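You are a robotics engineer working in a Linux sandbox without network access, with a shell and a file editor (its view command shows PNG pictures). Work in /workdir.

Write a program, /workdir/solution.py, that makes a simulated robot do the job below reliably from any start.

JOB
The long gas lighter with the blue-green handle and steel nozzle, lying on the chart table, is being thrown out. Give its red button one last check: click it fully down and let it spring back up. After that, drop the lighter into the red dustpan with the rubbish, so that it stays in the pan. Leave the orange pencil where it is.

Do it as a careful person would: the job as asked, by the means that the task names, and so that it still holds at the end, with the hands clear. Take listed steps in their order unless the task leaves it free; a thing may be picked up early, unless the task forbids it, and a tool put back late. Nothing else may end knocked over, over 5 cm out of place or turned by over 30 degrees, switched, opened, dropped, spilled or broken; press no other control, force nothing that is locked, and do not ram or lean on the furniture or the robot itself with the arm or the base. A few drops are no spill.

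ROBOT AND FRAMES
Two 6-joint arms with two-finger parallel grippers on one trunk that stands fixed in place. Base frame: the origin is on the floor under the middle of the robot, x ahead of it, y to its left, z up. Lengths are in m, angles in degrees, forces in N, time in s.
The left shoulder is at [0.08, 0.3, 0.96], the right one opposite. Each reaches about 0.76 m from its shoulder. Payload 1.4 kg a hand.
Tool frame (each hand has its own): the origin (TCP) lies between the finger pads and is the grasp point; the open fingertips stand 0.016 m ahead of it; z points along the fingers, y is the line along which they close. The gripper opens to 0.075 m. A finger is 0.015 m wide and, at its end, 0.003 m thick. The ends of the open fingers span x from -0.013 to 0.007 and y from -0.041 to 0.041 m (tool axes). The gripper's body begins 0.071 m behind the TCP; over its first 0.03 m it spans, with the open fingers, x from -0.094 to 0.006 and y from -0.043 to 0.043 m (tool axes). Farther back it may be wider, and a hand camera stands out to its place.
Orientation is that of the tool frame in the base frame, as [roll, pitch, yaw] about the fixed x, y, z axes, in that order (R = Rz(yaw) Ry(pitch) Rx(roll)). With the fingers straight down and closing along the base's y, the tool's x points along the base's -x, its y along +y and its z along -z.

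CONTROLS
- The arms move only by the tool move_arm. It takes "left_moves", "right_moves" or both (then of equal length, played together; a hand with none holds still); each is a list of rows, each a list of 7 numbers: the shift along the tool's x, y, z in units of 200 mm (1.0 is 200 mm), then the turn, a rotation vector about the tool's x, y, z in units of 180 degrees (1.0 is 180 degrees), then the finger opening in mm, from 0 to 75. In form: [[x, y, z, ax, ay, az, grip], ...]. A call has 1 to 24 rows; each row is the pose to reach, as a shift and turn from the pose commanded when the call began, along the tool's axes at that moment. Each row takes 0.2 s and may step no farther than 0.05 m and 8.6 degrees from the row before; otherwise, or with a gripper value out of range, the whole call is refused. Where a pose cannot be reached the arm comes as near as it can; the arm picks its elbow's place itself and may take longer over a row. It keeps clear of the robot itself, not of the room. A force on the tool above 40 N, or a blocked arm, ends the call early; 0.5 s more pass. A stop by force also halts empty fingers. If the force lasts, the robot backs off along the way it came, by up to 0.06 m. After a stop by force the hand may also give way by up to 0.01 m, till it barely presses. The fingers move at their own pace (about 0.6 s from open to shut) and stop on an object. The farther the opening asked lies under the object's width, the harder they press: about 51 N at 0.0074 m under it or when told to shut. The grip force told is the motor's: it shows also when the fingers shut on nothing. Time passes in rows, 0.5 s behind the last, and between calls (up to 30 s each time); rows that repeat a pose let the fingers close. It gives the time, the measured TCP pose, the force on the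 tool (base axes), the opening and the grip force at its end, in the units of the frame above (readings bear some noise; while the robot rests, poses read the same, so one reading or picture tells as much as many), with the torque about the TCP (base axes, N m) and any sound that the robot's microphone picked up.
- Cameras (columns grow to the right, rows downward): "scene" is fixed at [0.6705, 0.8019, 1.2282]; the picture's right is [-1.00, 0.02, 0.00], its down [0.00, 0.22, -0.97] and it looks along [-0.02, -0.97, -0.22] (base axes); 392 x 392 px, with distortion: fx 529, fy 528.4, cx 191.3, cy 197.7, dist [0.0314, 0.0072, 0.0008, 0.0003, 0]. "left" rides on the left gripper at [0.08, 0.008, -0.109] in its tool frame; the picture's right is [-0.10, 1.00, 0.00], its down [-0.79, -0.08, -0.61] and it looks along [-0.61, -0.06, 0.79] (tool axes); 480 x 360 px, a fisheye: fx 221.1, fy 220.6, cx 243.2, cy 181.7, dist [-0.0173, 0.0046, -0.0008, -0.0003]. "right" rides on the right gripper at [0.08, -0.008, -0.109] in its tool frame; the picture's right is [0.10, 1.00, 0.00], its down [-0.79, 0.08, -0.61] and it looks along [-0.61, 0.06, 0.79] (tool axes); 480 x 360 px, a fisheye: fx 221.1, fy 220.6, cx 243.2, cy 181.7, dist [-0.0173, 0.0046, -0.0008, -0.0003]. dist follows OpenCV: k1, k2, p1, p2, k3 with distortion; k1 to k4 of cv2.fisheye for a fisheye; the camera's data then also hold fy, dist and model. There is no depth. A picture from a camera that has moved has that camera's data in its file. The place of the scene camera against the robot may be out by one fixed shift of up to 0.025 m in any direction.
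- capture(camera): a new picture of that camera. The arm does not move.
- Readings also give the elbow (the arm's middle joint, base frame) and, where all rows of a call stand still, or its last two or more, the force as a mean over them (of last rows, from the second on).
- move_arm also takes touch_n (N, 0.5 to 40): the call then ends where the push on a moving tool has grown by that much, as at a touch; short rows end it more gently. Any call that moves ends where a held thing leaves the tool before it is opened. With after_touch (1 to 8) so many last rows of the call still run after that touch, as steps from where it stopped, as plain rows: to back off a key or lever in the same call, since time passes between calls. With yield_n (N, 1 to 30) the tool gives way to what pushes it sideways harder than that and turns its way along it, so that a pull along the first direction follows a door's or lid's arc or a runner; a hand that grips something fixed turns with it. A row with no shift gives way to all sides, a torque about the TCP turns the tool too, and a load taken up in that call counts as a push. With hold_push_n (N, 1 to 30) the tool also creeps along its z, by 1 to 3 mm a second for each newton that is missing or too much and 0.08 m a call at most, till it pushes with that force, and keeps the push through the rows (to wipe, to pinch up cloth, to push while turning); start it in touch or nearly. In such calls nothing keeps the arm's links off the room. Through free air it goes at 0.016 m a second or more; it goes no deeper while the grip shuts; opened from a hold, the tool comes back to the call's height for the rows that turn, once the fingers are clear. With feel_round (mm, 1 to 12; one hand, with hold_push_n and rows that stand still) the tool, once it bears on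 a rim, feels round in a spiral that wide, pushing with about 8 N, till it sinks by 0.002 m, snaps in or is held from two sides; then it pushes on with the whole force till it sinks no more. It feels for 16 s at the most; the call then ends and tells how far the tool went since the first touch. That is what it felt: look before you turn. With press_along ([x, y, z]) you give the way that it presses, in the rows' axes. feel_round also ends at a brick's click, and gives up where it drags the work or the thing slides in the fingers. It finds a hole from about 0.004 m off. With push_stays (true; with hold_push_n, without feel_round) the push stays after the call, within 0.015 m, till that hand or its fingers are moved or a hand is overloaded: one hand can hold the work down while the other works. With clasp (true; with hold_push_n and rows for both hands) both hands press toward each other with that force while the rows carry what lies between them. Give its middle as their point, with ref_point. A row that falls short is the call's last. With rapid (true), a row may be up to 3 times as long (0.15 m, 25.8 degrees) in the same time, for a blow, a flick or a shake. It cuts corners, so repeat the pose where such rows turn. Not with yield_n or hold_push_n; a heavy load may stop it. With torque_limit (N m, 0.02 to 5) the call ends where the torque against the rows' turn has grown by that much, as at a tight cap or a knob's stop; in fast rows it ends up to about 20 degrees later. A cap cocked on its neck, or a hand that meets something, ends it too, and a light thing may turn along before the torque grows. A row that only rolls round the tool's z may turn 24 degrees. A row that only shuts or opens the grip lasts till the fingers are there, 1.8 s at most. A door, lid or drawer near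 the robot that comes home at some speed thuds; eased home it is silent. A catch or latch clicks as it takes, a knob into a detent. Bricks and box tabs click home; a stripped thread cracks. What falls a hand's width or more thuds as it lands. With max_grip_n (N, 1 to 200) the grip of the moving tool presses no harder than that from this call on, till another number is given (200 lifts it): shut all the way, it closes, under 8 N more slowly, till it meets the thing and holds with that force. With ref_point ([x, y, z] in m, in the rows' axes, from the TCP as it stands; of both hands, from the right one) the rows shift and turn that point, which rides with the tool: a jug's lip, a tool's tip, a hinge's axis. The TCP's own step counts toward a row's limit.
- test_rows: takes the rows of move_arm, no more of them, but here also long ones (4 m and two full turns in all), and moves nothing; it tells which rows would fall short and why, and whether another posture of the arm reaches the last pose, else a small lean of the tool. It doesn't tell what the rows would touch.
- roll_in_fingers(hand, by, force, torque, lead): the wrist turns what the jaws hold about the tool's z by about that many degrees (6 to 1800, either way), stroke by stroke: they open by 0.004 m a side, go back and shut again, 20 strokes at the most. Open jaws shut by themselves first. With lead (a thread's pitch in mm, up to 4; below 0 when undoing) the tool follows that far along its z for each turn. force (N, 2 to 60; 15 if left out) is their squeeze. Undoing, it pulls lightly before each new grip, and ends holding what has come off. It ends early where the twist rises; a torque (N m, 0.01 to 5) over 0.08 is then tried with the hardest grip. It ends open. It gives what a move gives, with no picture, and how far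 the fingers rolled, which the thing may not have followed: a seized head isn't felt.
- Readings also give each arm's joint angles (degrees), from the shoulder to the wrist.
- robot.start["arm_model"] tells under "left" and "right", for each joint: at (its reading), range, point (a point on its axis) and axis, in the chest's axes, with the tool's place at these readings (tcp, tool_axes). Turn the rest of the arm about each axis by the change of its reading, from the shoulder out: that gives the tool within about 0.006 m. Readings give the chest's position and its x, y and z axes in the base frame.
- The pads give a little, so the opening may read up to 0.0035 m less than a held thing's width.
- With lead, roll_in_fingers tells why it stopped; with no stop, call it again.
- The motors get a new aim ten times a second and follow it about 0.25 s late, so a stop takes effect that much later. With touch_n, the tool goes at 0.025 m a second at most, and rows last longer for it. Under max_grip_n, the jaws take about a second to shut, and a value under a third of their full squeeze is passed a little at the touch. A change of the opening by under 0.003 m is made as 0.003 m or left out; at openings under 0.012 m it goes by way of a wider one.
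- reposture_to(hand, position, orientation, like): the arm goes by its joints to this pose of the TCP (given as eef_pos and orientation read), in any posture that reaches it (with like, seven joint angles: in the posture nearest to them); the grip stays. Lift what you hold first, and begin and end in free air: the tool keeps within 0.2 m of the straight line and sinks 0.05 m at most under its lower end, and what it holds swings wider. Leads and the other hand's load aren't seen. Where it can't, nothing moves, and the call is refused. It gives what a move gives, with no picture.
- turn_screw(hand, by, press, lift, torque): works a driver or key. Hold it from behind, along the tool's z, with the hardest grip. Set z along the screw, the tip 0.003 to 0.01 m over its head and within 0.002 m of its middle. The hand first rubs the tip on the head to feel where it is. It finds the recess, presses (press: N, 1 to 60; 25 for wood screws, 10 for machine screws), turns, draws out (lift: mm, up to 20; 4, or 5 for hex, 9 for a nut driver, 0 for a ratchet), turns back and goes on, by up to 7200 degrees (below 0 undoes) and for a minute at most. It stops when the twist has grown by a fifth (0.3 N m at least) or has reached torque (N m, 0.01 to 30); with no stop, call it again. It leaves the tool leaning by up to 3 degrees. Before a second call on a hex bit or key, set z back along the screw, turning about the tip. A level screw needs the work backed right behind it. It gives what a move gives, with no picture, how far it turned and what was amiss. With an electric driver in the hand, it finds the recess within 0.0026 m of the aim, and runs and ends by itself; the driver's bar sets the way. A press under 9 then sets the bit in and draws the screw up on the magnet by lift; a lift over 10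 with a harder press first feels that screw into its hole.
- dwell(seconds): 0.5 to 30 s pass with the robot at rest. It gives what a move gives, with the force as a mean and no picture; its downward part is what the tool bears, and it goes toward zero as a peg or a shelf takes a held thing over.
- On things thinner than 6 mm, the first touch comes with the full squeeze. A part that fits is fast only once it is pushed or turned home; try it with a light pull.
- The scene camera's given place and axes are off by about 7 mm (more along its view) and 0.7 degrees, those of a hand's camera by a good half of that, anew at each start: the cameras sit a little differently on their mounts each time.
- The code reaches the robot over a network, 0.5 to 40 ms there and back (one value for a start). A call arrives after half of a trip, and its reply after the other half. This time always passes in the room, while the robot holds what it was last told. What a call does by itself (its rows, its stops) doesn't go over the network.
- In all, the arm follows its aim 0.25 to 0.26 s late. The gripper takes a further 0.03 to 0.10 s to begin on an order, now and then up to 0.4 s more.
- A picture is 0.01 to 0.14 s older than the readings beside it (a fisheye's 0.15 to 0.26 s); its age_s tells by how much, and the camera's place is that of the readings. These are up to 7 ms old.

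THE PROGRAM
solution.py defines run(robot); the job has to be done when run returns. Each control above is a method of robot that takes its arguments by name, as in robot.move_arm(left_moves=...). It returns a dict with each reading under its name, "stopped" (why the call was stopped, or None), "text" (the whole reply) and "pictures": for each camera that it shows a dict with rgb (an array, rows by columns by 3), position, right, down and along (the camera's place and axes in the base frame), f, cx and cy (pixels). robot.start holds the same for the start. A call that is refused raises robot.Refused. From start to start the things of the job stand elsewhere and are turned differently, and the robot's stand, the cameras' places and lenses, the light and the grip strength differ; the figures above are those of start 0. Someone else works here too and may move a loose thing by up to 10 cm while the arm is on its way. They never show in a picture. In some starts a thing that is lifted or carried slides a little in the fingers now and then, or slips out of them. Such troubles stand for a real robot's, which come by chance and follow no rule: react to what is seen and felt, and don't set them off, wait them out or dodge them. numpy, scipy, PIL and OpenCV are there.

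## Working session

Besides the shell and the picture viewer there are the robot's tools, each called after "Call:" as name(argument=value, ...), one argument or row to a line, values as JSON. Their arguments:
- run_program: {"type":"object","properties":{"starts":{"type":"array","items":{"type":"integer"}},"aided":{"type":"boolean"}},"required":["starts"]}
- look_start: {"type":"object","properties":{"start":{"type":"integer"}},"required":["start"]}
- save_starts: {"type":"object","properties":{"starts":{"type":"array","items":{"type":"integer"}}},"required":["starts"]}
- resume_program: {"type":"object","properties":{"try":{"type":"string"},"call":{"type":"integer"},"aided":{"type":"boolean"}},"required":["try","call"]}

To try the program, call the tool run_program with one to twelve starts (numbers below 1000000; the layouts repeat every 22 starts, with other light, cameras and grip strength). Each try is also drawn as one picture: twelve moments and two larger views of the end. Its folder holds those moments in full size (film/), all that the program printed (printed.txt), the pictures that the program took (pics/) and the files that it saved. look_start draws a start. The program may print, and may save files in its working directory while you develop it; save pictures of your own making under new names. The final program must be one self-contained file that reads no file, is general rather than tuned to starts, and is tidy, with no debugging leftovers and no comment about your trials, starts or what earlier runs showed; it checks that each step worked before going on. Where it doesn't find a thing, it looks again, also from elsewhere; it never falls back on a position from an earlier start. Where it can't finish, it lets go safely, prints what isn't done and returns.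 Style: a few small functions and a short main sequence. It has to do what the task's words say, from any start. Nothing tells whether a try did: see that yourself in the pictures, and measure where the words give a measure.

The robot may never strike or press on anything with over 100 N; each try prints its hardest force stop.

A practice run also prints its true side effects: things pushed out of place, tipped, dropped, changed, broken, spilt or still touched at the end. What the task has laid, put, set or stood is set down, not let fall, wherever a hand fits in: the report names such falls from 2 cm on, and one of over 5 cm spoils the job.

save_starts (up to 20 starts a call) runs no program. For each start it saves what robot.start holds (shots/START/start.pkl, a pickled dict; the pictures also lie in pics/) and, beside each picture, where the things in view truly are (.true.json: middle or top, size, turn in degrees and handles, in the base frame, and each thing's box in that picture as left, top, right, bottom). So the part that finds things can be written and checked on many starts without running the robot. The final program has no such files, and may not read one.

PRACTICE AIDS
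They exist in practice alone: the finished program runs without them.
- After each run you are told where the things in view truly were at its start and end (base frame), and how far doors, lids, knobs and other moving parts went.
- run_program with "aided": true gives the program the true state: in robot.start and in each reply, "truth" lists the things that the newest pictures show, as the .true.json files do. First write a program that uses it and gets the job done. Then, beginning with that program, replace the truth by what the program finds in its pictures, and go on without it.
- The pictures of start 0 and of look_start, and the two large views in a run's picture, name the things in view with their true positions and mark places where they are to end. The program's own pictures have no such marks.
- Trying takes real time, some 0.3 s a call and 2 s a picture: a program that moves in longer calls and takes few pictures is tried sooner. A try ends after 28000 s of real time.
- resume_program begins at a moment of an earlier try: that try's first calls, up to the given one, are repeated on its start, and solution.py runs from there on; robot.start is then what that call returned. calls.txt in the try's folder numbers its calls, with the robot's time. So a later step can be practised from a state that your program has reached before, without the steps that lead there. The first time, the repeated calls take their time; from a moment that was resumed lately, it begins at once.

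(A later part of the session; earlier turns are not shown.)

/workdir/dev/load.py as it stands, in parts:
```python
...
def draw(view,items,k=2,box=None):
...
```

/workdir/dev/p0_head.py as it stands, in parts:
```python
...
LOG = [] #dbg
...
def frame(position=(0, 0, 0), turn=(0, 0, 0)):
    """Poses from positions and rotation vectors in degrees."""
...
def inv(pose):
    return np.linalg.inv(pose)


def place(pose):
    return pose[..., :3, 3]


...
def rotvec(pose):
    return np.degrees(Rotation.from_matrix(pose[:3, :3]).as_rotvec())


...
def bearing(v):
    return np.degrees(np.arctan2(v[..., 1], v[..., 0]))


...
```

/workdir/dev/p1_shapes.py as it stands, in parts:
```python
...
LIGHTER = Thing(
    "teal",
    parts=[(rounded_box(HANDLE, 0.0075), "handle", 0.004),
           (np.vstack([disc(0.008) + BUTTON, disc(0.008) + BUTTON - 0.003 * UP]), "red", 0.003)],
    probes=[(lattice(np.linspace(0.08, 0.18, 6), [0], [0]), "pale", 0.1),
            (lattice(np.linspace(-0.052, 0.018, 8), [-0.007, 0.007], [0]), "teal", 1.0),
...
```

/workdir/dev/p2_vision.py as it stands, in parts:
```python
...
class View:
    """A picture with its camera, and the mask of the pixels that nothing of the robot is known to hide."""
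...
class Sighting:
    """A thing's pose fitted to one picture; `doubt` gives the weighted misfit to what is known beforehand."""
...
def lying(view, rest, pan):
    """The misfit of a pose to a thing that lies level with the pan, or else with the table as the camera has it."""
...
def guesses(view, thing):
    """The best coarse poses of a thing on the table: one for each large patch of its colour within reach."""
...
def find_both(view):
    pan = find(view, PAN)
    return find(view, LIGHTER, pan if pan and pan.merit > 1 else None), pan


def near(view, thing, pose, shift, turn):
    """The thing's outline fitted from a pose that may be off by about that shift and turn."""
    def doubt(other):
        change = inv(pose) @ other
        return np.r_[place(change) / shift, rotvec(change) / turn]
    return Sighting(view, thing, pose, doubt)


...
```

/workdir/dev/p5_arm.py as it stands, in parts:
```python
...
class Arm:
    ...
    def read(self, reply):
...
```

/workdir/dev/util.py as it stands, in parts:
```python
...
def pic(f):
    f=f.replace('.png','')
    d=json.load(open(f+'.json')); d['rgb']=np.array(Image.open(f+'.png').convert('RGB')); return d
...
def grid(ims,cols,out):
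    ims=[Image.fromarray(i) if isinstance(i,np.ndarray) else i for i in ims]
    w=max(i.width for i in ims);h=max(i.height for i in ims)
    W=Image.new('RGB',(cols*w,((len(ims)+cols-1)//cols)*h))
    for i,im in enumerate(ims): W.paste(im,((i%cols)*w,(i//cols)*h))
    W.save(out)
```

Call:
run_program(
  starts=[200,201,202,203,204,205,206,207,208,209,210],
)

```text
start 200: the program ran to its end; ended at 168 s after 120 calls; force stops 0; side effects: none; picture: runs/022_start200/film.png
truly, at the start (base frame, m): lighter button middle [0.465, 0.147, 0.909], slid to -0.0 (shut 0.0, open 0.003); long gas lighter middle [0.46, 0.179, 0.892], turned 98.0 degrees; dustpan middle [0.71, -0.128, 0.912], turned 88.0 degrees; pilot book door latch middle [0.405, -0.208, 0.84], turned to 0.0 degrees (shut 0.0, open 90.0); portable radio middle [0.65, -0.35, 1.015], turned -90.0 degrees; top navigation drawer middle [0.581, 0.06, 0.724], slid to 0.0 (shut 0.0, open 0.336); chart pencil middle [0.71, 0.23, 0.884], turned -90.0 degrees; harbour chart middle [0.6, 0.59, 0.88], its own corners [[0.439, 0.792, 0.88], [0.461, 0.372, 0.88], [0.761, 0.388, 0.881], [0.739, 0.808, 0.88]], 100% lying open; top chart drawer middle [0.578, 0.58, 0.743], slid to 0.0 (shut 0.0, open 0.336); pilot book door middle [0.421, -0.289, 0.476], turned to 0.0 degrees (shut 0.0, open 105.0)
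truly, at the end (base frame, m): lighter button middle [0.686, -0.065, 0.913], slid to -0.0 (shut 0.0, open 0.003); long gas lighter middle [0.71, -0.043, 0.896], turned 41.0 degrees; dustpan middle [0.71, -0.128, 0.912], turned 88.0 degrees; pilot book door latch middle [0.405, -0.208, 0.84], turned to 0.0 degrees (shut 0.0, open 90.0); portable radio middle [0.65, -0.35, 1.015], turned -90.0 degrees; harbour chart middle [0.6, 0.59, 0.88], its own corners [[0.439, 0.792, 0.88], [0.461, 0.372, 0.88], [0.761, 0.388, 0.881], [0.739, 0.808, 0.88]], 100% lying open
truly, parts that move: lighter button slides from 0 (shut) to 3 (open) mm: -0 at the start, -0 to 3 on the way, -0 at the end; pilot book door latch turns from 0 (shut) to 90 (open) degrees: 0 at the start, 0 to 0 on the way, 0 at the end; top navigation drawer slides from 0 (shut) to 336 (open) mm: 0 at the start, 0 to 0 on the way, 0 at the end; top chart drawer slides from 0 (shut) to 336 (open) mm: 0 at the start, 0 to 0 on the way, 0 at the end; pilot book door turns from 0 (shut) to 105 (open) degrees: 0 at the start, 0 to 0 on the way, 0 at the end; plotter mark button slides from 0 (shut) to 3 (open) mm: -0 at the start, -0 to -0 on the way, -0 at the end; plotter power button slides from 0 (shut) to 3 (open) mm: -0 at the start, -0 to -0 on the way, -0 at the end; plotter clear button slides from 0 (shut) to 3 (open) mm: -0 at the start, -0 to -0 on the way, -0 at the end

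start 201: the program ran to its end; ended at 168 s after 129 calls; force stops 0; side effects: none; picture: runs/022_start201/film.png
truly, at the start (base frame, m): lighter button middle [0.598, -0.224, 0.909], slid to -0.0 (shut 0.0, open 0.003); long gas lighter middle [0.611, -0.253, 0.892], turned -66.0 degrees; dustpan middle [0.566, -0.569, 0.912], turned -135.0 degrees; pilot book door latch middle [0.21, -0.434, 0.84], turned to 0.0 degrees (shut 0.0, open 90.0); top navigation drawer middle [0.524, -0.368, 0.724], slid to 0.0 (shut 0.0, open 0.336); third navigation drawer middle [0.524, -0.368, 0.543], slid to 0.0 (shut 0.0, open 0.336)
truly, at the end (base frame, m): long gas lighter middle [0.514, -0.628, 0.898], turned -88.0 degrees; dustpan middle [0.566, -0.569, 0.912], turned -135.0 degrees; pilot book door latch middle [0.21, -0.434, 0.84], turned to 0.0 degrees (shut 0.0, open 90.0); portable radio middle [0.283, -0.707, 1.015], turned -135.0 degrees; echo sounder switch middle [0.46, -0.721, 1.199], turned to -24.0 degrees (shut -24.0, open 24.0); plotter clear button middle [0.66, -0.532, 1.15], slid to -0.0 (shut 0.0, open 0.003); anchor watch knob middle [0.58, -0.606, 1.28], turned to 0.0 degrees (shut 0.0, open 150.0); plotter mark button middle [0.713, -0.479, 1.15], slid to -0.0 (shut 0.0, open 0.003); shoal depth knob middle [0.384, -0.802, 1.195], turned to 0.0 degrees (shut 0.0, open 150.0)
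truly, parts that move: lighter button slides from 0 (shut) to 3 (open) mm: -0 at the start, -0 to 3 on the way, -0 at the end; pilot book door latch turns from 0 (shut) to 90 (open) degrees: 0 at the start, 0 to 0 on the way, 0 at the end; top navigation drawer slides from 0 (shut) to 336 (open) mm: 0 at the start, 0 to 0 on the way, 0 at the end; third navigation drawer slides from 0 (shut) to 336 (open) mm: 0 at the start, 0 to 0 on the way, 0 at the end; plotter clear button slides from 0 (shut) to 3 (open) mm: -0 at the start, -0 to -0 on the way, -0 at the end; plotter mark button slides from 0 (shut) to 3 (open) mm: -0 at the start, -0 to -0 on the way, -0 at the end; plotter power button slides from 0 (shut) to 3 (open) mm: -0 at the start, -0 to -0 on the way, -0 at the end; anchor watch knob turns from 0 (shut) to 150 (open) degrees: 0 at the start, 0 to 0 on the way, 0 at the end

start 202: the program ran to its end; ended at 181 s after 132 calls; force stops 0; side effects: none; picture: runs/022_start202/film.png
truly, at the start (base frame, m): lighter button middle [0.57, 0.207, 0.909], slid to -0.0 (shut 0.0, open 0.003); long gas lighter middle [0.564, 0.239, 0.892], turned 101.0 degrees; dustpan middle [0.657, -0.092, 0.912], turned -90.0 degrees; pilot book door latch middle [0.455, -0.208, 0.84], turned to 0.0 degrees (shut 0.0, open 90.0); portable radio middle [0.7, -0.35, 1.015], turned -90.0 degrees; chart pencil middle [0.7, 0.19, 0.884], turned -90.0 degrees; top navigation drawer middle [0.631, 0.06, 0.724], slid to 0.0 (shut 0.0, open 0.336); harbour chart middle [0.65, 0.59, 0.88], its own corners [[0.489, 0.792, 0.88], [0.511, 0.372, 0.88], [0.811, 0.388, 0.881], [0.789, 0.808, 0.88]], 100% lying open; top chart drawer middle [0.628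, 0.58, 0.743], slid to 0.0 (shut 0.0, open 0.336); pilot book door middle [0.471, -0.289, 0.476], turned to 0.0 degrees (shut 0.0, open 105.0)
truly, at the end (base frame, m): lighter button middle [0.637, -0.153, 0.913], slid to -0.0 (shut 0.0, open 0.003); long gas lighter middle [0.661, -0.175, 0.896], turned -42.0 degrees; dustpan middle [0.657, -0.092, 0.912], turned -90.0 degrees; pilot book door latch middle [0.455, -0.208, 0.84], turned to 0.0 degrees (shut 0.0, open 90.0); portable radio middle [0.7, -0.35, 1.015], turned -90.0 degrees
truly, parts that move: lighter button slides from 0 (shut) to 3 (open) mm: -0 at the start, -0 to 3 on the way, -0 at the end; pilot book door latch turns from 0 (shut) to 90 (open) degrees: 0 at the start, 0 to 0 on the way, 0 at the end; top navigation drawer slides from 0 (shut) to 336 (open) mm: 0 at the start, 0 to 0 on the way, 0 at the end; top chart drawer slides from 0 (shut) to 336 (open) mm: 0 at the start, 0 to 0 on the way, 0 at the end; pilot book door turns from 0 (shut) to 105 (open) degrees: 0 at the start, 0 to 0 on the way, 0 at the end; plotter power button slides from 0 (shut) to 3 (open) mm: -0 at the start, -0 to -0 on the way, -0 at the end; plotter mark button slides from 0 (shut) to 3 (open) mm: -0 at the start, -0 to -0 on the way, -0 at the end; plotter clear button slides from 0 (shut) to 3 (open) mm: -0 at the start, -0 to -0 on the way, -0 at the end

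start 203: the program ran to its end; ended at 104 s after 61 calls; force stops 0; side effects: none; picture: runs/022_start203/film.png
truly, at the start (base frame, m): long gas lighter middle [0.343, 0.589, 0.892], turned -123.0 degrees; dustpan middle [0.576, 0.488, 0.912], turned 62.0 degrees; top navigation drawer middle [0.404, 0.488, 0.724], slid to 0.0 (shut 0.0, open 0.336); harbour chart middle [0.042, 0.877, 0.88], its own corners [[-0.214, 0.906, 0.88], [0.098, 0.625, 0.88], [0.299, 0.848, 0.881], [-0.013, 1.129, 0.88]], 100% lying open; chart pencil middle [0.446, 0.771, 0.884], turned -45.0 degrees; plotter power button middle [0.462, 0.73, 1.15], slid to -0.0 (shut 0.0, open 0.003); plotter mark button middle [0.515, 0.677, 1.15], slid to -0.0 (shut 0.0, open 0.003)
truly, at the end (base frame, m): lighter button middle [0.595, 0.565, 0.914], slid to -0.0 (shut 0.0, open 0.003); long gas lighter middle [0.611, 0.537, 0.896], turned -61.0 degrees; dustpan middle [0.576, 0.488, 0.912], turned 62.0 degrees; plotter clear button middle [0.568, 0.624, 1.15], slid to -0.0 (shut 0.0, open 0.003); plotter mark button middle [0.515, 0.677, 1.15], slid to -0.0 (shut 0.0, open 0.003); plotter power button middle [0.462, 0.73, 1.15], slid to -0.0 (shut 0.0, open 0.003); anchor watch knob middle [0.641, 0.545, 1.28], turned to 0.0 degrees (shut 0.0, open 150.0)
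truly, parts that move: top navigation drawer slides from 0 (shut) to 336 (open) mm: 0 at the start, 0 to 0 on the way, 0 at the end; plotter power button slides from 0 (shut) to 3 (open) mm: -0 at the start, -0 to -0 on the way, -0 at the end; plotter mark button slides from 0 (shut) to 3 (open) mm: -0 at the start, -0 to -0 on the way, -0 at the end; plotter clear button slides from 0 (shut) to 3 (open) mm: -0 at the start, -0 to -0 on the way, -0 at the end; print button slides from 0 (shut) to 3 (open) mm: -0 at the start, -0 to -0 on the way, -0 at the end; anchor watch knob turns from 0 (shut) to 150 (open) degrees: 0 at the start, 0 to 0 on the way, 0 at the end; echo sounder switch turns from -24 (shut) to 24 (open) degrees: -24 at the start, -24 to -24 on the way, -24 at the end; pilot book door latch turns from 0 (shut) to 90 (open) degrees: 0 at the start, 0 to 0 on the way, 0 at the end

start 204: the program ran to its end; ended at 85 s after 65 calls; force stops 0; side effects: none; picture: runs/022_start204/film.png
truly, at the start (base frame, m): lighter button middle [0.446, 0.097, 0.909], slid to -0.0 (shut 0.0, open 0.003); long gas lighter middle [0.444, 0.065, 0.892], turned -93.0 degrees; dustpan middle [0.705, -0.064, 0.912], turned -94.0 degrees; pilot book door latch middle [0.405, -0.208, 0.84], turned to 0.0 degrees (shut 0.0, open 90.0); portable radio middle [0.65, -0.35, 1.015], turned -90.0 degrees; top navigation drawer middle [0.581, 0.06, 0.724], slid to 0.0 (shut 0.0, open 0.336); chart pencil middle [0.706, 0.23, 0.884], turned -90.0 degrees; harbour chart middle [0.6, 0.59, 0.88], its own corners [[0.439, 0.792, 0.88], [0.461, 0.372, 0.88], [0.761, 0.388, 0.881], [0.739, 0.808, 0.88]], 100% lying open; top chart drawer middle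 [0.578, 0.58, 0.743], slid to 0.0 (shut 0.0, open 0.336); pilot book door middle [0.421, -0.289, 0.476], turned to 0.0 degrees (shut 0.0, open 105.0)
truly, at the end (base frame, m): lighter button middle [0.707, -0.133, 0.913], slid to -0.0 (shut 0.0, open 0.003); long gas lighter middle [0.683, -0.154, 0.896], turned -139.0 degrees; dustpan middle [0.705, -0.063, 0.912], turned -94.0 degrees; pilot book door latch middle [0.405, -0.208, 0.84], turned to 0.0 degrees (shut 0.0, open 90.0); portable radio middle [0.65, -0.35, 1.015], turned -90.0 degrees; harbour chart middle [0.6, 0.59, 0.88], its own corners [[0.439, 0.792, 0.88], [0.461, 0.372, 0.88], [0.761, 0.388, 0.881], [0.739, 0.808, 0.88]], 100% lying open
truly, parts that move: lighter button slides from 0 (shut) to 3 (open) mm: -0 at the start, -0 to 3 on the way, -0 at the end; pilot book door latch turns from 0 (shut) to 90 (open) degrees: 0 at the start, 0 to 0 on the way, 0 at the end; top navigation drawer slides from 0 (shut) to 336 (open) mm: 0 at the start, 0 to 0 on the way, 0 at the end; top chart drawer slides from 0 (shut) to 336 (open) mm: 0 at the start, 0 to 0 on the way, 0 at the end; pilot book door turns from 0 (shut) to 105 (open) degrees: 0 at the start, 0 to 0 on the way, 0 at the end; plotter mark button slides from 0 (shut) to 3 (open) mm: -0 at the start, -0 to -0 on the way, -0 at the end; plotter power button slides from 0 (shut) to 3 (open) mm: -0 at the start, -0 to -0 on the way, -0 at the end; plotter clear button slides from 0 (shut) to 3 (open) mm: -0 at the start, -0 to -0 on the way, -0 at the end

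start 205: the program ran to its end; ended at 92 s after 70 calls; force stops 0; side effects: none; picture: runs/022_start205/film.png
truly, at the start (base frame, m): lighter button middle [0.405, -0.006, 0.909], slid to -0.0 (shut 0.0, open 0.003); long gas lighter middle [0.397, -0.037, 0.892], turned -105.0 degrees; dustpan middle [0.649, -0.102, 0.912], turned -90.0 degrees; pilot book door latch middle [0.355, -0.258, 0.84], turned to 0.0 degrees (shut 0.0, open 90.0); portable radio middle [0.6, -0.4, 1.015], turned -90.0 degrees; harbour chart middle [0.55, 0.54, 0.88], its own corners [[0.389, 0.742, 0.88], [0.411, 0.322, 0.88], [0.711, 0.338, 0.881], [0.689, 0.758, 0.88]], 100% lying open; top chart drawer middle [0.528, 0.53, 0.743], slid to 0.0 (shut 0.0, open 0.336); top navigation drawer middle [0.531, 0.01, 0.724], slid to 0.0 (shut 0.0, open 0.336); chart pencil middle [0.692, 0.18, 0.884], turned -90.0 degrees; pilot book door middle [0.371, -0.339, 0.476], turned to 0.0 degrees (shut 0.0, open 105.0); fourth chart drawer middle [0.528, 0.53, 0.597], slid to -0.0 (shut 0.0, open 0.336)
truly, at the end (base frame, m): lighter button middle [0.651, -0.161, 0.913], slid to -0.0 (shut 0.0, open 0.003); long gas lighter middle [0.626, -0.182, 0.896], turned -139.0 degrees; dustpan middle [0.649, -0.102, 0.912], turned -90.0 degrees; pilot book door latch middle [0.355, -0.258, 0.84], turned to 0.0 degrees (shut 0.0, open 90.0); portable radio middle [0.6, -0.4, 1.015], turned -90.0 degrees; harbour chart middle [0.55, 0.54, 0.88], its own corners [[0.389, 0.742, 0.88], [0.411, 0.322, 0.88], [0.711, 0.338, 0.881], [0.689, 0.758, 0.88]], 100% lying open; shoal depth knob middle [0.739, -0.395, 1.195], turned to 0.0 degrees (shut 0.0, open 150.0)
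truly, parts that move: lighter button slides from 0 (shut) to 3 (open) mm: -0 at the start, -0 to 3 on the way, -0 at the end; pilot book door latch turns from 0 (shut) to 90 (open) degrees: 0 at the start, 0 to 0 on the way, 0 at the end; top chart drawer slides from 0 (shut) to 336 (open) mm: 0 at the start, 0 to 0 on the way, 0 at the end; top navigation drawer slides from 0 (shut) to 336 (open) mm: 0 at the start, 0 to 0 on the way, 0 at the end; pilot book door turns from 0 (shut) to 105 (open) degrees: 0 at the start, 0 to 0 on the way, 0 at the end; fourth chart drawer slides from 0 (shut) to 336 (open) mm: -0 at the start, -0 to -0 on the way, -0 at the end; plotter mark button slides from 0 (shut) to 3 (open) mm: -0 at the start, -0 to -0 on the way, -0 at the end; plotter power button slides from 0 (shut) to 3 (open) mm: -0 at the start, -0 to -0 on the way, -0 at the end

start 206: the program ran to its end; ended at 177 s after 102 calls; force stops 0; side effects: none; picture: runs/022_start206/film.png
truly, at the start (base frame, m): lighter button middle [0.576, 0.272, 0.909], slid to -0.0 (shut 0.0, open 0.003); long gas lighter middle [0.544, 0.278, 0.892], turned 169.0 degrees; dustpan middle [0.676, -0.059, 0.912], turned -31.0 degrees; pilot book door latch middle [0.455, -0.208, 0.84], turned to 0.0 degrees (shut 0.0, open 90.0); portable radio middle [0.7, -0.35, 1.015], turned -90.0 degrees; top navigation drawer middle [0.631, 0.06, 0.724], slid to 0.0 (shut 0.0, open 0.336); harbour chart middle [0.65, 0.59, 0.88], its own corners [[0.489, 0.792, 0.88], [0.511, 0.372, 0.88], [0.811, 0.388, 0.881], [0.789, 0.808, 0.88]], 100% lying open; top chart drawer middle [0.628, 0.58, 0.743], slid to 0.0 (shut 0.0, open 0.336); chart pencil middle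 [0.799, 0.23, 0.884], turned -90.0 degrees; pilot book door middle [0.471, -0.289, 0.476], turned to 0.0 degrees (shut 0.0, open 105.0)
truly, at the end (base frame, m): long gas lighter middle [0.742, -0.09, 0.896], turned 28.0 degrees; dustpan middle [0.675, -0.059, 0.912], turned -31.0 degrees; pilot book door latch middle [0.455, -0.208, 0.84], turned to 0.0 degrees (shut 0.0, open 90.0); portable radio middle [0.7, -0.35, 1.015], turned -90.0 degrees
truly, parts that move: lighter button slides from 0 (shut) to 3 (open) mm: -0 at the start, -0 to 3 on the way, -0 at the end; pilot book door latch turns from 0 (shut) to 90 (open) degrees: 0 at the start, 0 to 0 on the way, 0 at the end; top navigation drawer slides from 0 (shut) to 336 (open) mm: 0 at the start, 0 to 0 on the way, 0 at the end; top chart drawer slides from 0 (shut) to 336 (open) mm: 0 at the start, 0 to 0 on the way, 0 at the end; pilot book door turns from 0 (shut) to 105 (open) degrees: 0 at the start, 0 to 0 on the way, 0 at the end; plotter power button slides from 0 (shut) to 3 (open) mm: -0 at the start, -0 to -0 on the way, -0 at the end; plotter mark button slides from 0 (shut) to 3 (open) mm: -0 at the start, -0 to -0 on the way, -0 at the end; plotter clear button slides from 0 (shut) to 3 (open) mm: -0 at the start, -0 to -0 on the way, -0 at the end

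start 207: the program ran to its end; ended at 90 s after 70 calls; force stops 0; side effects: none; picture: runs/022_start207/film.png
truly, at the start (base frame, m): lighter button middle [0.504, 0.138, 0.909], slid to -0.0 (shut 0.0, open 0.003); long gas lighter middle [0.499, 0.17, 0.892], turned 99.0 degrees; dustpan middle [0.699, -0.187, 0.912], turned -173.0 degrees; pilot book door latch middle [0.405, -0.258, 0.84], turned to 0.0 degrees (shut 0.0, open 90.0); portable radio middle [0.65, -0.4, 1.015], turned -90.0 degrees; harbour chart middle [0.6, 0.54, 0.88], its own corners [[0.439, 0.742, 0.88], [0.461, 0.322, 0.88], [0.761, 0.338, 0.881], [0.739, 0.758, 0.88]], 100% lying open; top chart drawer middle [0.578, 0.53, 0.743], slid to 0.0 (shut 0.0, open 0.336); chart pencil middle [0.65, 0.115, 0.884], turned -90.0 degrees; pilot book door middle [0.421, -0.339, 0.476], turned to 0.0 degrees (shut 0.0, open 105.0); top navigation drawer middle [0.581, 0.01, 0.724], slid to 0.0 (shut 0.0, open 0.336)
truly, at the end (base frame, m): lighter button middle [0.634, -0.181, 0.914], slid to -0.0 (shut 0.0, open 0.003); long gas lighter middle [0.655, -0.205, 0.896], turned -47.0 degrees; dustpan middle [0.7, -0.187, 0.912], turned -173.0 degrees; pilot book door latch middle [0.405, -0.258, 0.84], turned to 0.0 degrees (shut 0.0, open 90.0); portable radio middle [0.65, -0.4, 1.015], turned -90.0 degrees; harbour chart middle [0.6, 0.54, 0.88], its own corners [[0.439, 0.742, 0.88], [0.461, 0.322, 0.88], [0.761, 0.338, 0.881], [0.739, 0.758, 0.88]], 100% lying open
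truly, parts that move: lighter button slides from 0 (shut) to 3 (open) mm: -0 at the start, -0 to 3 on the way, -0 at the end; pilot book door latch turns from 0 (shut) to 90 (open) degrees: 0 at the start, 0 to 0 on the way, 0 at the end; top chart drawer slides from 0 (shut) to 336 (open) mm: 0 at the start, 0 to 0 on the way, 0 at the end; pilot book door turns from 0 (shut) to 105 (open) degrees: 0 at the start, 0 to 0 on the way, 0 at the end; top navigation drawer slides from 0 (shut) to 336 (open) mm: 0 at the start, 0 to 0 on the way, 0 at the end; plotter mark button slides from 0 (shut) to 3 (open) mm: -0 at the start, -0 to -0 on the way, -0 at the end; echo sounder switch turns from -24 (shut) to 24 (open) degrees: -24 at the start, -24 to -24 on the way, -24 at the end; plotter clear button slides from 0 (shut) to 3 (open) mm: -0 at the start, -0 to -0 on the way, -0 at the end

start 208: the program ran to its end; ended at 218 s after 147 calls; force stops 0; side effects: none; picture: runs/022_start208/film.png
truly, at the start (base frame, m): lighter button middle [0.602, 0.284, 0.909], slid to -0.0 (shut 0.0, open 0.003); long gas lighter middle [0.575, 0.267, 0.892], turned -148.0 degrees; dustpan middle [0.644, -0.04, 0.912], turned 90.0 degrees; pilot book door latch middle [0.405, -0.158, 0.84], turned to 0.0 degrees (shut 0.0, open 90.0); portable radio middle [0.65, -0.3, 1.015], turned -90.0 degrees; top navigation drawer middle [0.581, 0.11, 0.724], slid to 0.0 (shut 0.0, open 0.336); pilot book door middle [0.421, -0.239, 0.476], turned to 0.0 degrees (shut 0.0, open 105.0); harbour chart middle [0.6, 0.64, 0.88], its own corners [[0.439, 0.842, 0.88], [0.461, 0.422, 0.88], [0.761, 0.438, 0.881], [0.739, 0.858, 0.88]], 100% lying open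; top chart drawer middle [0.578, 0.63, 0.743], slid to 0.0 (shut 0.0, open 0.336)
truly, at the end (base frame, m): lighter button middle [0.695, 0.265, 0.883], slid to -0.0 (shut 0.0, open 0.003); long gas lighter middle [0.666, 0.253, 0.902], turned -158.0 degrees; dustpan middle [0.644, -0.04, 0.912], turned 90.0 degrees; chart pencil middle [0.793, 0.28, 0.884], turned -91.0 degrees; plotter power button middle [0.793, 0.24, 1.15], slid to -0.0 (shut 0.0, open 0.003); plotter mark button middle [0.793, 0.165, 1.15], slid to -0.0 (shut 0.0, open 0.003); plotter clear button middle [0.793, 0.09, 1.15], slid to -0.0 (shut 0.0, open 0.003); top navigation drawer middle [0.581, 0.11, 0.724], slid to 0.0 (shut 0.0, open 0.336); print button middle [0.793, 0.41, 1.285], slid to -0.0 (shut 0.0, open 0.003); harbour chart middle [0.6, 0.64, 0.88], its own corners [[0.439, 0.842, 0.88], [0.461, 0.422, 0.88], [0.761, 0.438, 0.881], [0.739, 0.858, 0.88]], 100% lying open; pilot book door latch middle [0.405, -0.158, 0.84], turned to 0.0 degrees (shut 0.0, open 90.0); portable radio middle [0.65, -0.3, 1.015], turned -90.0 degrees; weather printer switch middle [0.785, 0.54, 1.284], turned to -24.0 degrees (shut -24.0, open 24.0)
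truly, parts that move: lighter button slides from 0 (shut) to 3 (open) mm: -0 at the start, -0 to 3 on the way, -0 at the end; pilot book door latch turns from 0 (shut) to 90 (open) degrees: 0 at the start, 0 to 0 on the way, 0 at the end; top navigation drawer slides from 0 (shut) to 336 (open) mm: 0 at the start, 0 to 0 on the way, 0 at the end; pilot book door turns from 0 (shut) to 105 (open) degrees: 0 at the start, 0 to 0 on the way, 0 at the end; top chart drawer slides from 0 (shut) to 336 (open) mm: 0 at the start, 0 to 0 on the way, 0 at the end; plotter power button slides from 0 (shut) to 3 (open) mm: -0 at the start, -0 to -0 on the way, -0 at the end; plotter mark button slides from 0 (shut) to 3 (open) mm: -0 at the start, -0 to -0 on the way, -0 at the end; print button slides from 0 (shut) to 3 (open) mm: -0 at the start, -0 to -0 on the way, -0 at the end
Not done: drop the lighter into the dustpan. Reason: the left arm was stopped (stopped in row 2 (left hand): the held thing left the tool; the commanded pose is now the measured one).

start 209: the program ran to its end; ended at 191 s after 130 calls; force stops 0; side effects: none; picture: runs/022_start209/film.png
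truly, at the start (base frame, m): long gas lighter middle [0.486, 0.282, 0.892], turned 163.0 degrees; dustpan middle [0.699, -0.052, 0.912], turned -90.0 degrees; pilot book door latch middle [0.405, -0.208, 0.84], turned to 0.0 degrees (shut 0.0, open 90.0); portable radio middle [0.65, -0.35, 1.015], turned -90.0 degrees; top navigation drawer middle [0.581, 0.06, 0.724], slid to 0.0 (shut 0.0, open 0.336); harbour chart middle [0.6, 0.59, 0.88], its own corners [[0.439, 0.792, 0.88], [0.461, 0.372, 0.88], [0.761, 0.388, 0.881], [0.739, 0.808, 0.88]], 100% lying open; top chart drawer middle [0.578, 0.58, 0.743], slid to 0.0 (shut 0.0, open 0.336); pilot book door middle [0.421, -0.289, 0.476], turned to 0.0 degrees (shut 0.0, open 105.0); chart pencil middle [0.742, 0.23, 0.884], turned -90.0 degrees
truly, at the end (base frame, m): lighter button middle [0.693, -0.109, 0.913], slid to -0.0 (shut 0.0, open 0.003); long gas lighter middle [0.717, -0.131, 0.896], turned -42.0 degrees; dustpan middle [0.699, -0.052, 0.912], turned -90.0 degrees; pilot book door latch middle [0.405, -0.208, 0.84], turned to 0.0 degrees (shut 0.0, open 90.0); portable radio middle [0.65, -0.35, 1.015], turned -90.0 degrees; harbour chart middle [0.6, 0.59, 0.88], its own corners [[0.439, 0.792, 0.88], [0.461, 0.372, 0.88], [0.761, 0.388, 0.881], [0.739, 0.808, 0.88]], 100% lying open
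truly, parts that move: pilot book door latch turns from 0 (shut) to 90 (open) degrees: 0 at the start, 0 to 0 on the way, 0 at the end; top navigation drawer slides from 0 (shut) to 336 (open) mm: 0 at the start, 0 to 0 on the way, 0 at the end; top chart drawer slides from 0 (shut) to 336 (open) mm: 0 at the start, 0 to 0 on the way, 0 at the end; pilot book door turns from 0 (shut) to 105 (open) degrees: 0 at the start, 0 to 0 on the way, 0 at the end; plotter power button slides from 0 (shut) to 3 (open) mm: -0 at the start, -0 to -0 on the way, -0 at the end; plotter mark button slides from 0 (shut) to 3 (open) mm: -0 at the start, -0 to -0 on the way, -0 at the end; plotter clear button slides from 0 (shut) to 3 (open) mm: -0 at the start, -0 to -0 on the way, -0 at the end; lighter button slides from 0 (shut) to 3 (open) mm: -0 at the start, -0 to 3 on the way, -0 at the end

start 210: the program ran to its end; ended at 100 s after 78 calls; force stops 0; side effects: none; picture: runs/022_start210/film.png
truly, at the start (base frame, m): lighter button middle [0.387, 0.075, 0.909], slid to -0.0 (shut 0.0, open 0.003); long gas lighter middle [0.387, 0.042, 0.892], turned -90.0 degrees; dustpan middle [0.56, -0.165, 0.912], turned -90.0 degrees; pilot book door latch middle [0.355, -0.258, 0.84], turned to 0.0 degrees (shut 0.0, open 90.0); chart pencil middle [0.567, 0.18, 0.884], turned -90.0 degrees; portable radio middle [0.6, -0.4, 1.015], turned -90.0 degrees; harbour chart middle [0.55, 0.54, 0.88], its own corners [[0.389, 0.742, 0.88], [0.411, 0.322, 0.88], [0.711, 0.338, 0.881], [0.689, 0.758, 0.88]], 100% lying open; top chart drawer middle [0.528, 0.53, 0.743], slid to 0.0 (shut 0.0, open 0.336); top navigation drawer middle [0.531, 0.01, 0.724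], slid to 0.0 (shut 0.0, open 0.336); pilot book door middle [0.371, -0.339, 0.476], turned to 0.0 degrees (shut 0.0, open 105.0); fourth chart drawer middle [0.528, 0.53, 0.597], slid to -0.0 (shut 0.0, open 0.336)
truly, at the end (base frame, m): lighter button middle [0.589, -0.225, 0.913], slid to -0.0 (shut 0.0, open 0.003); long gas lighter middle [0.564, -0.247, 0.896], turned -140.0 degrees; dustpan middle [0.559, -0.165, 0.912], turned -90.0 degrees; pilot book door latch middle [0.355, -0.258, 0.84], turned to 0.0 degrees (shut 0.0, open 90.0); portable radio middle [0.6, -0.4, 1.015], turned -90.0 degrees; harbour chart middle [0.55, 0.54, 0.88], its own corners [[0.389, 0.742, 0.88], [0.411, 0.322, 0.88], [0.711, 0.338, 0.881], [0.689, 0.758, 0.88]], 100% lying open; chart pencil middle [0.567, 0.18, 0.884], turned -90.0 degrees; shoal depth knob middle [0.739, -0.395, 1.195], turned to 0.0 degrees (shut 0.0, open 150.0)
truly, parts that move: lighter button slides from 0 (shut) to 3 (open) mm: -0 at the start, -0 to 3 on the way, -0 at the end; pilot book door latch turns from 0 (shut) to 90 (open) degrees: 0 at the start, 0 to 0 on the way, 0 at the end; top chart drawer slides from 0 (shut) to 336 (open) mm: 0 at the start, 0 to 0 on the way, 0 at the end; top navigation drawer slides from 0 (shut) to 336 (open) mm: 0 at the start, 0 to 0 on the way, 0 at the end; pilot book door turns from 0 (shut) to 105 (open) degrees: 0 at the start, 0 to 0 on the way, 0 at the end; fourth chart drawer slides from 0 (shut) to 336 (open) mm: -0 at the start, -0 to -0 on the way, -0 at the end; plotter power button slides from 0 (shut) to 3 (open) mm: -0 at the start, -0 to -0 on the way, -0 at the end; plotter mark button slides from 0 (shut) to 3 (open) mm: -0 at the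 start, -0 to -0 on the way, -0 at the end
```

```bash
cd /workdir/runs/022_start208; ls . film | head -40; cat calls.txt | cut -c1-150 | sed -n 30,150p
```

```text
.:
calls.txt
film
film.png
pics
printed.txt
solution.py

film:
00_0s.png
01_13s.png
02_30s.png
03_41s.png
04_60s.png
05_76s.png
06_95s.png
07_111s.png
08_136s.png
09_154s.png
10_198s.png
11_218s.png
30 35.3 s capture
31 37.4 s move_arm
32 40.5 s move_arm
33 41.5 s dwell
34 41.6 s capture
35 43.1 s move_arm
36 44.0 s move_arm
37 45.0 s dwell
38 45.0 s capture
39 46.2 s move_arm
40 47.2 s dwell
41 47.2 s capture
42 48.8 s move_arm
43 53.6 s move_arm
44 55.5 s move_arm
45 60.4 s move_arm
46 61.5 s move_arm
47 62.8 s move_arm
48 70.6 s move_arm
49 74.7 s move_arm
50 75.7 s dwell
51 75.7 s capture
52 77.1 s move_arm
53 78.1 s dwell
54 78.1 s capture
55 78.8 s move_arm
56 79.5 s move_arm
57 80.3 s move_arm
58 81.3 s dwell
59 81.3 s capture
60 82.5 s move_arm
61 83.5 s dwell
62 83.5 s capture
63 84.2 s move_arm
64 85.2 s dwell
65 85.2 s capture
66 86.2 s move_arm
67 87.3 s move_arm
68 88.7 s move_arm
69 89.7 s dwell
70 89.7 s capture
71 90.8 s move_arm
72 92.1 s move_arm
73 94.8 s move_arm
74 96.0 s move_arm
75 97.0 s dwell
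76 97.0 s capture
77 104.6 s move_arm
78 106.9 s move_arm
79 107.9 s dwell
80 107.9 s capture
81 110.7 s move_arm
82 111.8 s move_arm
83 112.8 s dwell
84 112.8 s capture
85 120.4 s move_arm
86 122.7 s move_arm
87 123.7 s dwell
88 123.7 s capture
89 126.4 s move_arm
90 127.5 s move_arm
91 128.5 s dwell
92 128.5 s capture
93 136.4 s move_arm
94 138.7 s move_arm
95 139.7 s dwell
96 139.7 s capture
97 142.4 s move_arm
98 143.5 s move_arm
99 144.5 s dwell
100 144.5 s capture
101 152.0 s move_arm
102 154.4 s move_arm
103 155.4 s dwell
104 155.4 s capture
105 158.1 s move_arm
106 159.2 s move_arm
107 160.2 s dwell
108 160.2 s capture
109 167.9 s move_arm
110 170.2 s move_arm
111 171.2 s dwell
112 171.2 s capture
113 173.9 s move_arm
114 175.1 s move_arm
115 176.1 s dwell
116 176.1 s capture
117 182.9 s move_arm
118 185.4 s move_arm
119 186.4 s dwell
120 186.4 s capture
121 189.0 s move_arm
122 190.1 s move_arm
123 191.1 s dwell
124 191.1 s capture
125 198.1 s move_arm
126 200.5 s move_arm
127 201.5 s dwell
128 201.5 s capture
129 202.9 s move_arm
130 203.6 s move_arm
131 204.6 s dwell
132 204.6 s capture
133 205.3 s move_arm
134 206.4 s dwell
135 206.4 s capture
136 207.5 s move_arm
137 208.2 s move_arm
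138 208.9 s move_arm
139 209.9 s dwell
140 209.9 s capture
141 210.9 s move_arm
142 212.2 s move_arm
143 213.6 s move_arm
144 214.6 s dwell
145 214.6 s capture
146 216.2 s move_arm
147 217.5 s move_arm
```

View /workdir/runs/022_start208/film.png

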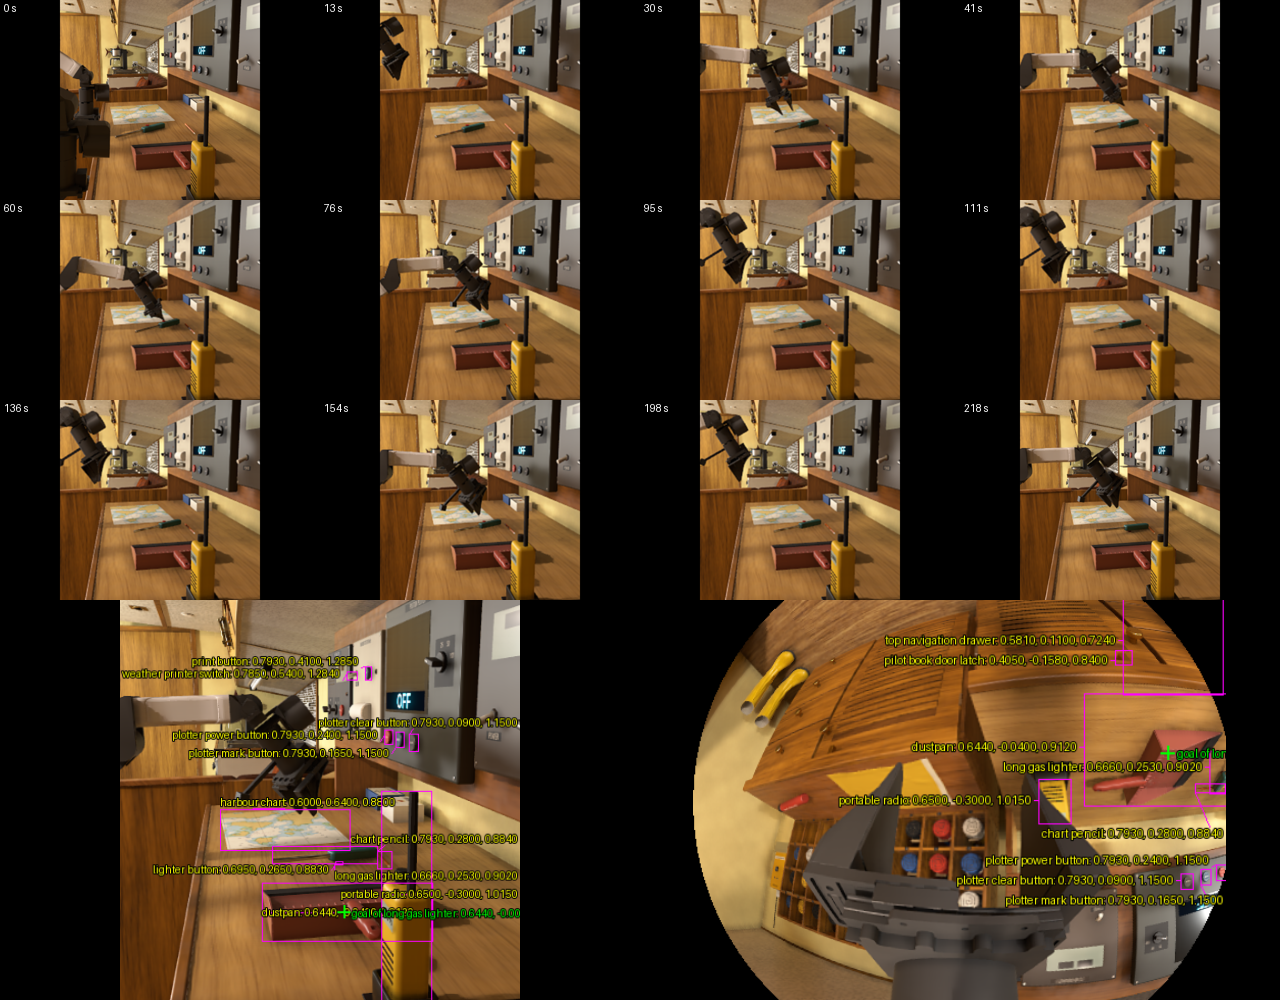

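```bash
cd /workdir/runs/022_start208; ls pics | grep png | tr '\n' ' '; cd /workdir/dev; cat > t46.py <<'E'
exec(open('load.py').read())
d='/workdir/runs/022_start208/pics/'
fs=sorted(glob.glob(d+'*.png'))
ims=[]
for f in fs[-18:]:
    p=pic(f); v=View(p); LOG.clear(); l,pn=find_both(v); print(f[-14:],[e[1][5:] for e in LOG if e[0]=='note'])
    if len(ims)<4 and f in fs[-17:-13]: ims.append(draw(v,[(LIGHTER,l.pose)] if l else [],k=1))
grid(ims,2,'/tmp/a.png')
E
python t46.py
```

```text
000_left.png 000_right.png 000_scene.png 004_left.png 010_right.png 017_left.png 020_left.png 024_left.png 027_left.png 036_left.png 041_left.png 045_left.png 049_left.png 063_left.png 066_left.png 072_left.png 075_left.png 078_left.png 084_left.png 091_left.png 096_left.png 101_left.png 106_left.png 111_left.png 116_left.png 121_left.png 126_left.png 130_left.png 135_left.png 139_left.png 144_left.png 148_left.png 153_left.png 157_left.png 160_left.png 166_left.png 171_left.png s/091_left.png ['red (0.87 1.00 0.90 1.29 (1.02 1.10 0) [650.9 -16.3 880. ] 90.33)', 'teal (0.93 1.00 1.00 1.45 (1.24 0.10 0) [719.2 334.2 892. ] -151.78)']
s/096_left.png ['red None', 'teal (0.73 1.00 0.00 0.90 (0.74 2.20 2) [706.3 340.8 894. ] 28.19)']
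s/101_left.png ['red (0.88 1.00 0.92 1.31 (1.05 1.10 0) [650.3 -17.2 880. ] 90.36)', 'teal (0.92 1.00 1.00 1.44 (1.26 0.20 0) [719.8 333.7 892. ] -152.05)']
s/106_left.png ['red None', 'teal (0.80 1.00 0.53 1.02 (0.85 5.60 1) [1298.3  710.8  894. ] 31.47)']
s/111_left.png ['red (0.88 1.00 0.92 1.30 (1.02 1.10 0) [649.9 -17.4 880. ] 90.29)', 'teal (0.93 1.00 1.00 1.44 (1.22 0.20 0) [720.9 333.7 892. ] -151.83)']
s/116_left.png ['red None', 'teal (0.64 1.00 0.00 0.84 (0.75 1.20 2) [686.8 330.3 894. ] 28.63)']
s/121_left.png ['red (0.88 1.00 0.90 1.29 (1.01 1.20 0) [650.3 -17.  880. ] 90.41)', 'teal (0.94 1.00 1.00 1.45 (1.20 0.10 0) [721.1 334.4 892. ] -151.94)']
s/126_left.png ['red None', 'teal None']
s/130_left.png ['red (0.87 1.00 0.90 1.29 (1.04 1.10 0) [650.3 -16.5 880. ] 90.47)', 'teal (0.91 1.00 1.00 1.42 (1.23 0.20 0) [719.8 334.3 892. ] -151.86)']
s/135_left.png ['red None', 'teal None']
s/139_left.png ['red (0.88 1.00 0.92 1.29 (0.99 1.10 0) [650.5 -17.1 880. ] 90.36)', 'teal (0.93 1.00 1.00 1.44 (1.21 0.10 0) [720.8 334.3 892. ] -151.71)']
s/144_left.png ['red None', 'teal None']
s/148_left.png ['red (0.93 1.00 0.92 1.28 (0.78 1.10 0) [658.  -10.4 880. ] 90.70)', 'teal (0.92 1.00 1.00 1.44 (1.23 0.10 0) [725.3 341.2 892. ] -151.69)']
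s/153_left.png ['red None', 'teal (0.97 1.00 1.00 1.31 (0.69 0.90 0) [719.3 344.9 892. ] -151.80)']
s/157_left.png ['red None', 'teal None']
s/160_left.png ['red None', 'teal None']
s/166_left.png ['red None', 'teal (0.63 1.00 0.53 0.97 (1.07 3.00 0) [720.7 352.9 892. ] 29.13)']
s/171_left.png ['red None', 'teal (0.62 1.00 0.42 1.03 (1.18 0.40 0) [930.7 436.  892. ] 26.08)']
```

View /tmp/a.png

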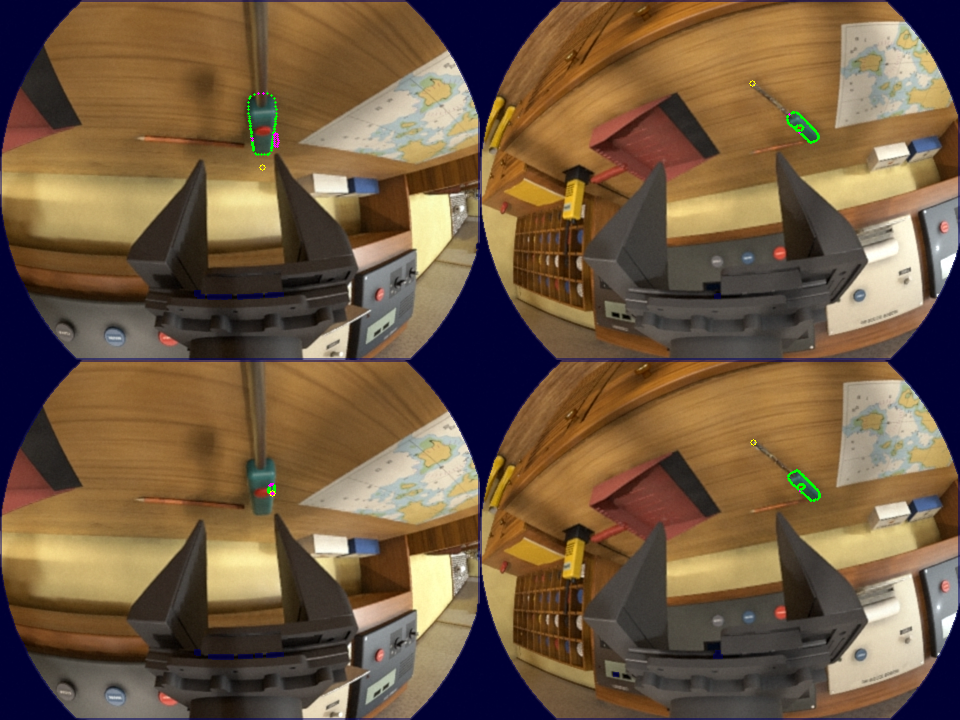

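```bash
cd /workdir/dev; cat > t47.py <<'E'
exec(open('load.py').read())
d='/workdir/runs/022_start208/pics/'
P0=frame([0.720,0.334,0.892],[0,0,-151.9])
ims=[]
for n in (96,126,135,153,157,160):
    v=View(pic(d+f'{n:03d}_left.png'))
    print(n,'cam',place(v.pose),'along',v.pose[:3,2].round(2))
    for sc,pose,rest in guesses(v,LIGHTER)[:4]:
        s=Sighting(v,LIGHTER,pose,lying(v,rest,None))
        print('   ',round(sc,2),[r is rest for r in LIGHTER.rests].index(True),place(pose).round(3),round(bearing(pose[:3,0])),'->',place(s.pose).round(3),round(bearing(s.pose[:3,0])),round(s.match,2),round(s.seen,2),round(s.detail,2))
    s=near(v,LIGHTER,P0,0.02,4); print('   near',place(s.pose).round(3),rotvec(inv(P0)@s.pose).round(1),round(s.match,2),round(s.seen,2),round(s.detail,2))
    box=(200,70,320,210)
    a=draw(v,[(LIGHTER,guesses(v,LIGHTER)[0][1])],k=2,box=box)
    m=np.dstack([v.masks['button'],v.masks['teal'],v.masks['handle']])[box[1]:box[3],box[0]:box[2]]
    ims.append(np.vstack([a,cv2.resize((255*m).astype(np.uint8),None,fx=2,fy=2)]))
grid(ims[:5],5,'/tmp/a.png')
E
python t47.py
```

```text
96 cam [0.5075 0.232  1.004 ] along [ 0.9   0.39 -0.17]
    0.86 1 [0.698 0.348 0.894] 30 -> [0.768 0.383 0.862] 30 0.42 1.0 0.37
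    0.84 2 [0.766 0.38  0.894] -160 -> [0.831 0.416 0.863] -154 0.44 1.0 0.32
    0.74 2 [0.713 0.333 0.894] 30 -> [0.706 0.341 0.907] 28 0.73 1.0 0.0
    0.6 0 [0.675 0.325 0.892] 30 -> [0.662 0.316 0.897] 30 0.51 1.0 1.0
   near [0.72  0.349 0.9  ] [2.2 1.6 0.5] 0.97 1.0 1.0
126 cam [0.5107 0.2328 1.0014] along [ 0.91  0.39 -0.16]
    0.85 1 [0.698 0.348 0.894] 30 -> [0.766 0.383 0.863] 30 0.43 1.0 0.32
    0.77 2 [0.767 0.381 0.894] -160 -> [0.832 0.418 0.862] -153 0.45 1.0 0.32
    0.72 2 [0.705 0.333 0.894] 10 -> [0.756 0.356 0.874] 11 0.31 1.0 0.68
    0.6 1 [0.774 0.373 0.894] -140 -> [0.832 0.403 0.865] -153 0.44 1.0 0.32
   near [0.721 0.349 0.899] [1.9 1.7 0.3] 0.97 1.0 1.0
135 cam [0.5055 0.2339 1.0012] along [ 0.9   0.39 -0.16]
    0.87 1 [0.699 0.348 0.894] 30 -> [0.762 0.378 0.868] 30 0.43 1.0 0.32
    0.75 2 [0.77  0.382 0.894] -160 -> [0.828 0.413 0.865] -153 0.44 1.0 0.32
    0.71 2 [0.714 0.333 0.894] 30 -> [0.772 0.369 0.864] 28 0.43 1.0 0.37
    0.68 0 [0.677 0.326 0.892] 30 -> [0.663 0.317 0.896] 30 0.51 1.0 1.0
   near [0.721 0.349 0.9  ] [1.9 1.6 0.6] 0.97 1.0 1.0
153 cam [0.5141 0.2412 1.0007] along [ 0.9   0.39 -0.16]
    1.06 1 [0.709 0.351 0.894] 30 -> [0.755 0.369 0.872] 29 0.42 1.0 0.26
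    0.71 2 [0.709 0.329 0.894] 20 -> [0.768 0.361 0.866] 27 0.44 1.0 0.42
    0.69 0 [0.732 0.359 0.892] -140 -> [0.719 0.345 0.901] -152 0.97 1.0 1.0
    0.67 2 [0.709 0.351 0.894] -150 -> [0.693 0.331 0.91 ] -152 0.71 1.0 0.0
   near [0.719 0.345 0.901] [2.5 1.4 0.1] 0.97 1.0 1.0
157 cam [0.5087 0.2461 0.9677] along [ 0.9   0.39 -0.2 ]
    0.85 1 [0.728 0.361 0.894] 50 -> [0.73  0.366 0.893] 43 0.23 1.0 0.32
    0.83 0 [0.698 0.338 0.892] 30 -> [0.666 0.321 0.897] 30 0.5 1.0 1.0
    0.8 1 [0.691 0.346 0.894] -150 -> [0.794 0.397 0.858] -149 0.43 1.0 0.0
    0.8 2 [0.691 0.346 0.894] -150 -> [0.794 0.397 0.858] -149 0.43 1.0 0.0
   near [0.701 0.337 0.887] [ 0.5 -2.1 -3.7] 0.29 1.0 0.0
160 cam [0.5071 0.2512 0.9649] along [ 0.9   0.39 -0.2 ]
    0.97 1 [0.732 0.369 0.894] 30 -> [0.73  0.359 0.898] 29 0.42 1.0 0.11
    0.87 0 [0.732 0.354 0.892] 30 -> [0.719 0.35  0.902] 29 0.55 1.0 0.0
    0.79 0 [0.702 0.339 0.892] -150 -> [0.657 0.316 0.897] -150 0.3 1.0 0.0
    0.74 2 [0.695 0.347 0.894] -150 -> [0.629 0.301 0.903] -149 0.23 1.0 0.0
   near [0.695 0.334 0.891] [ 0.6 -2.7 -4. ] 0.33 1.0 0.0
```

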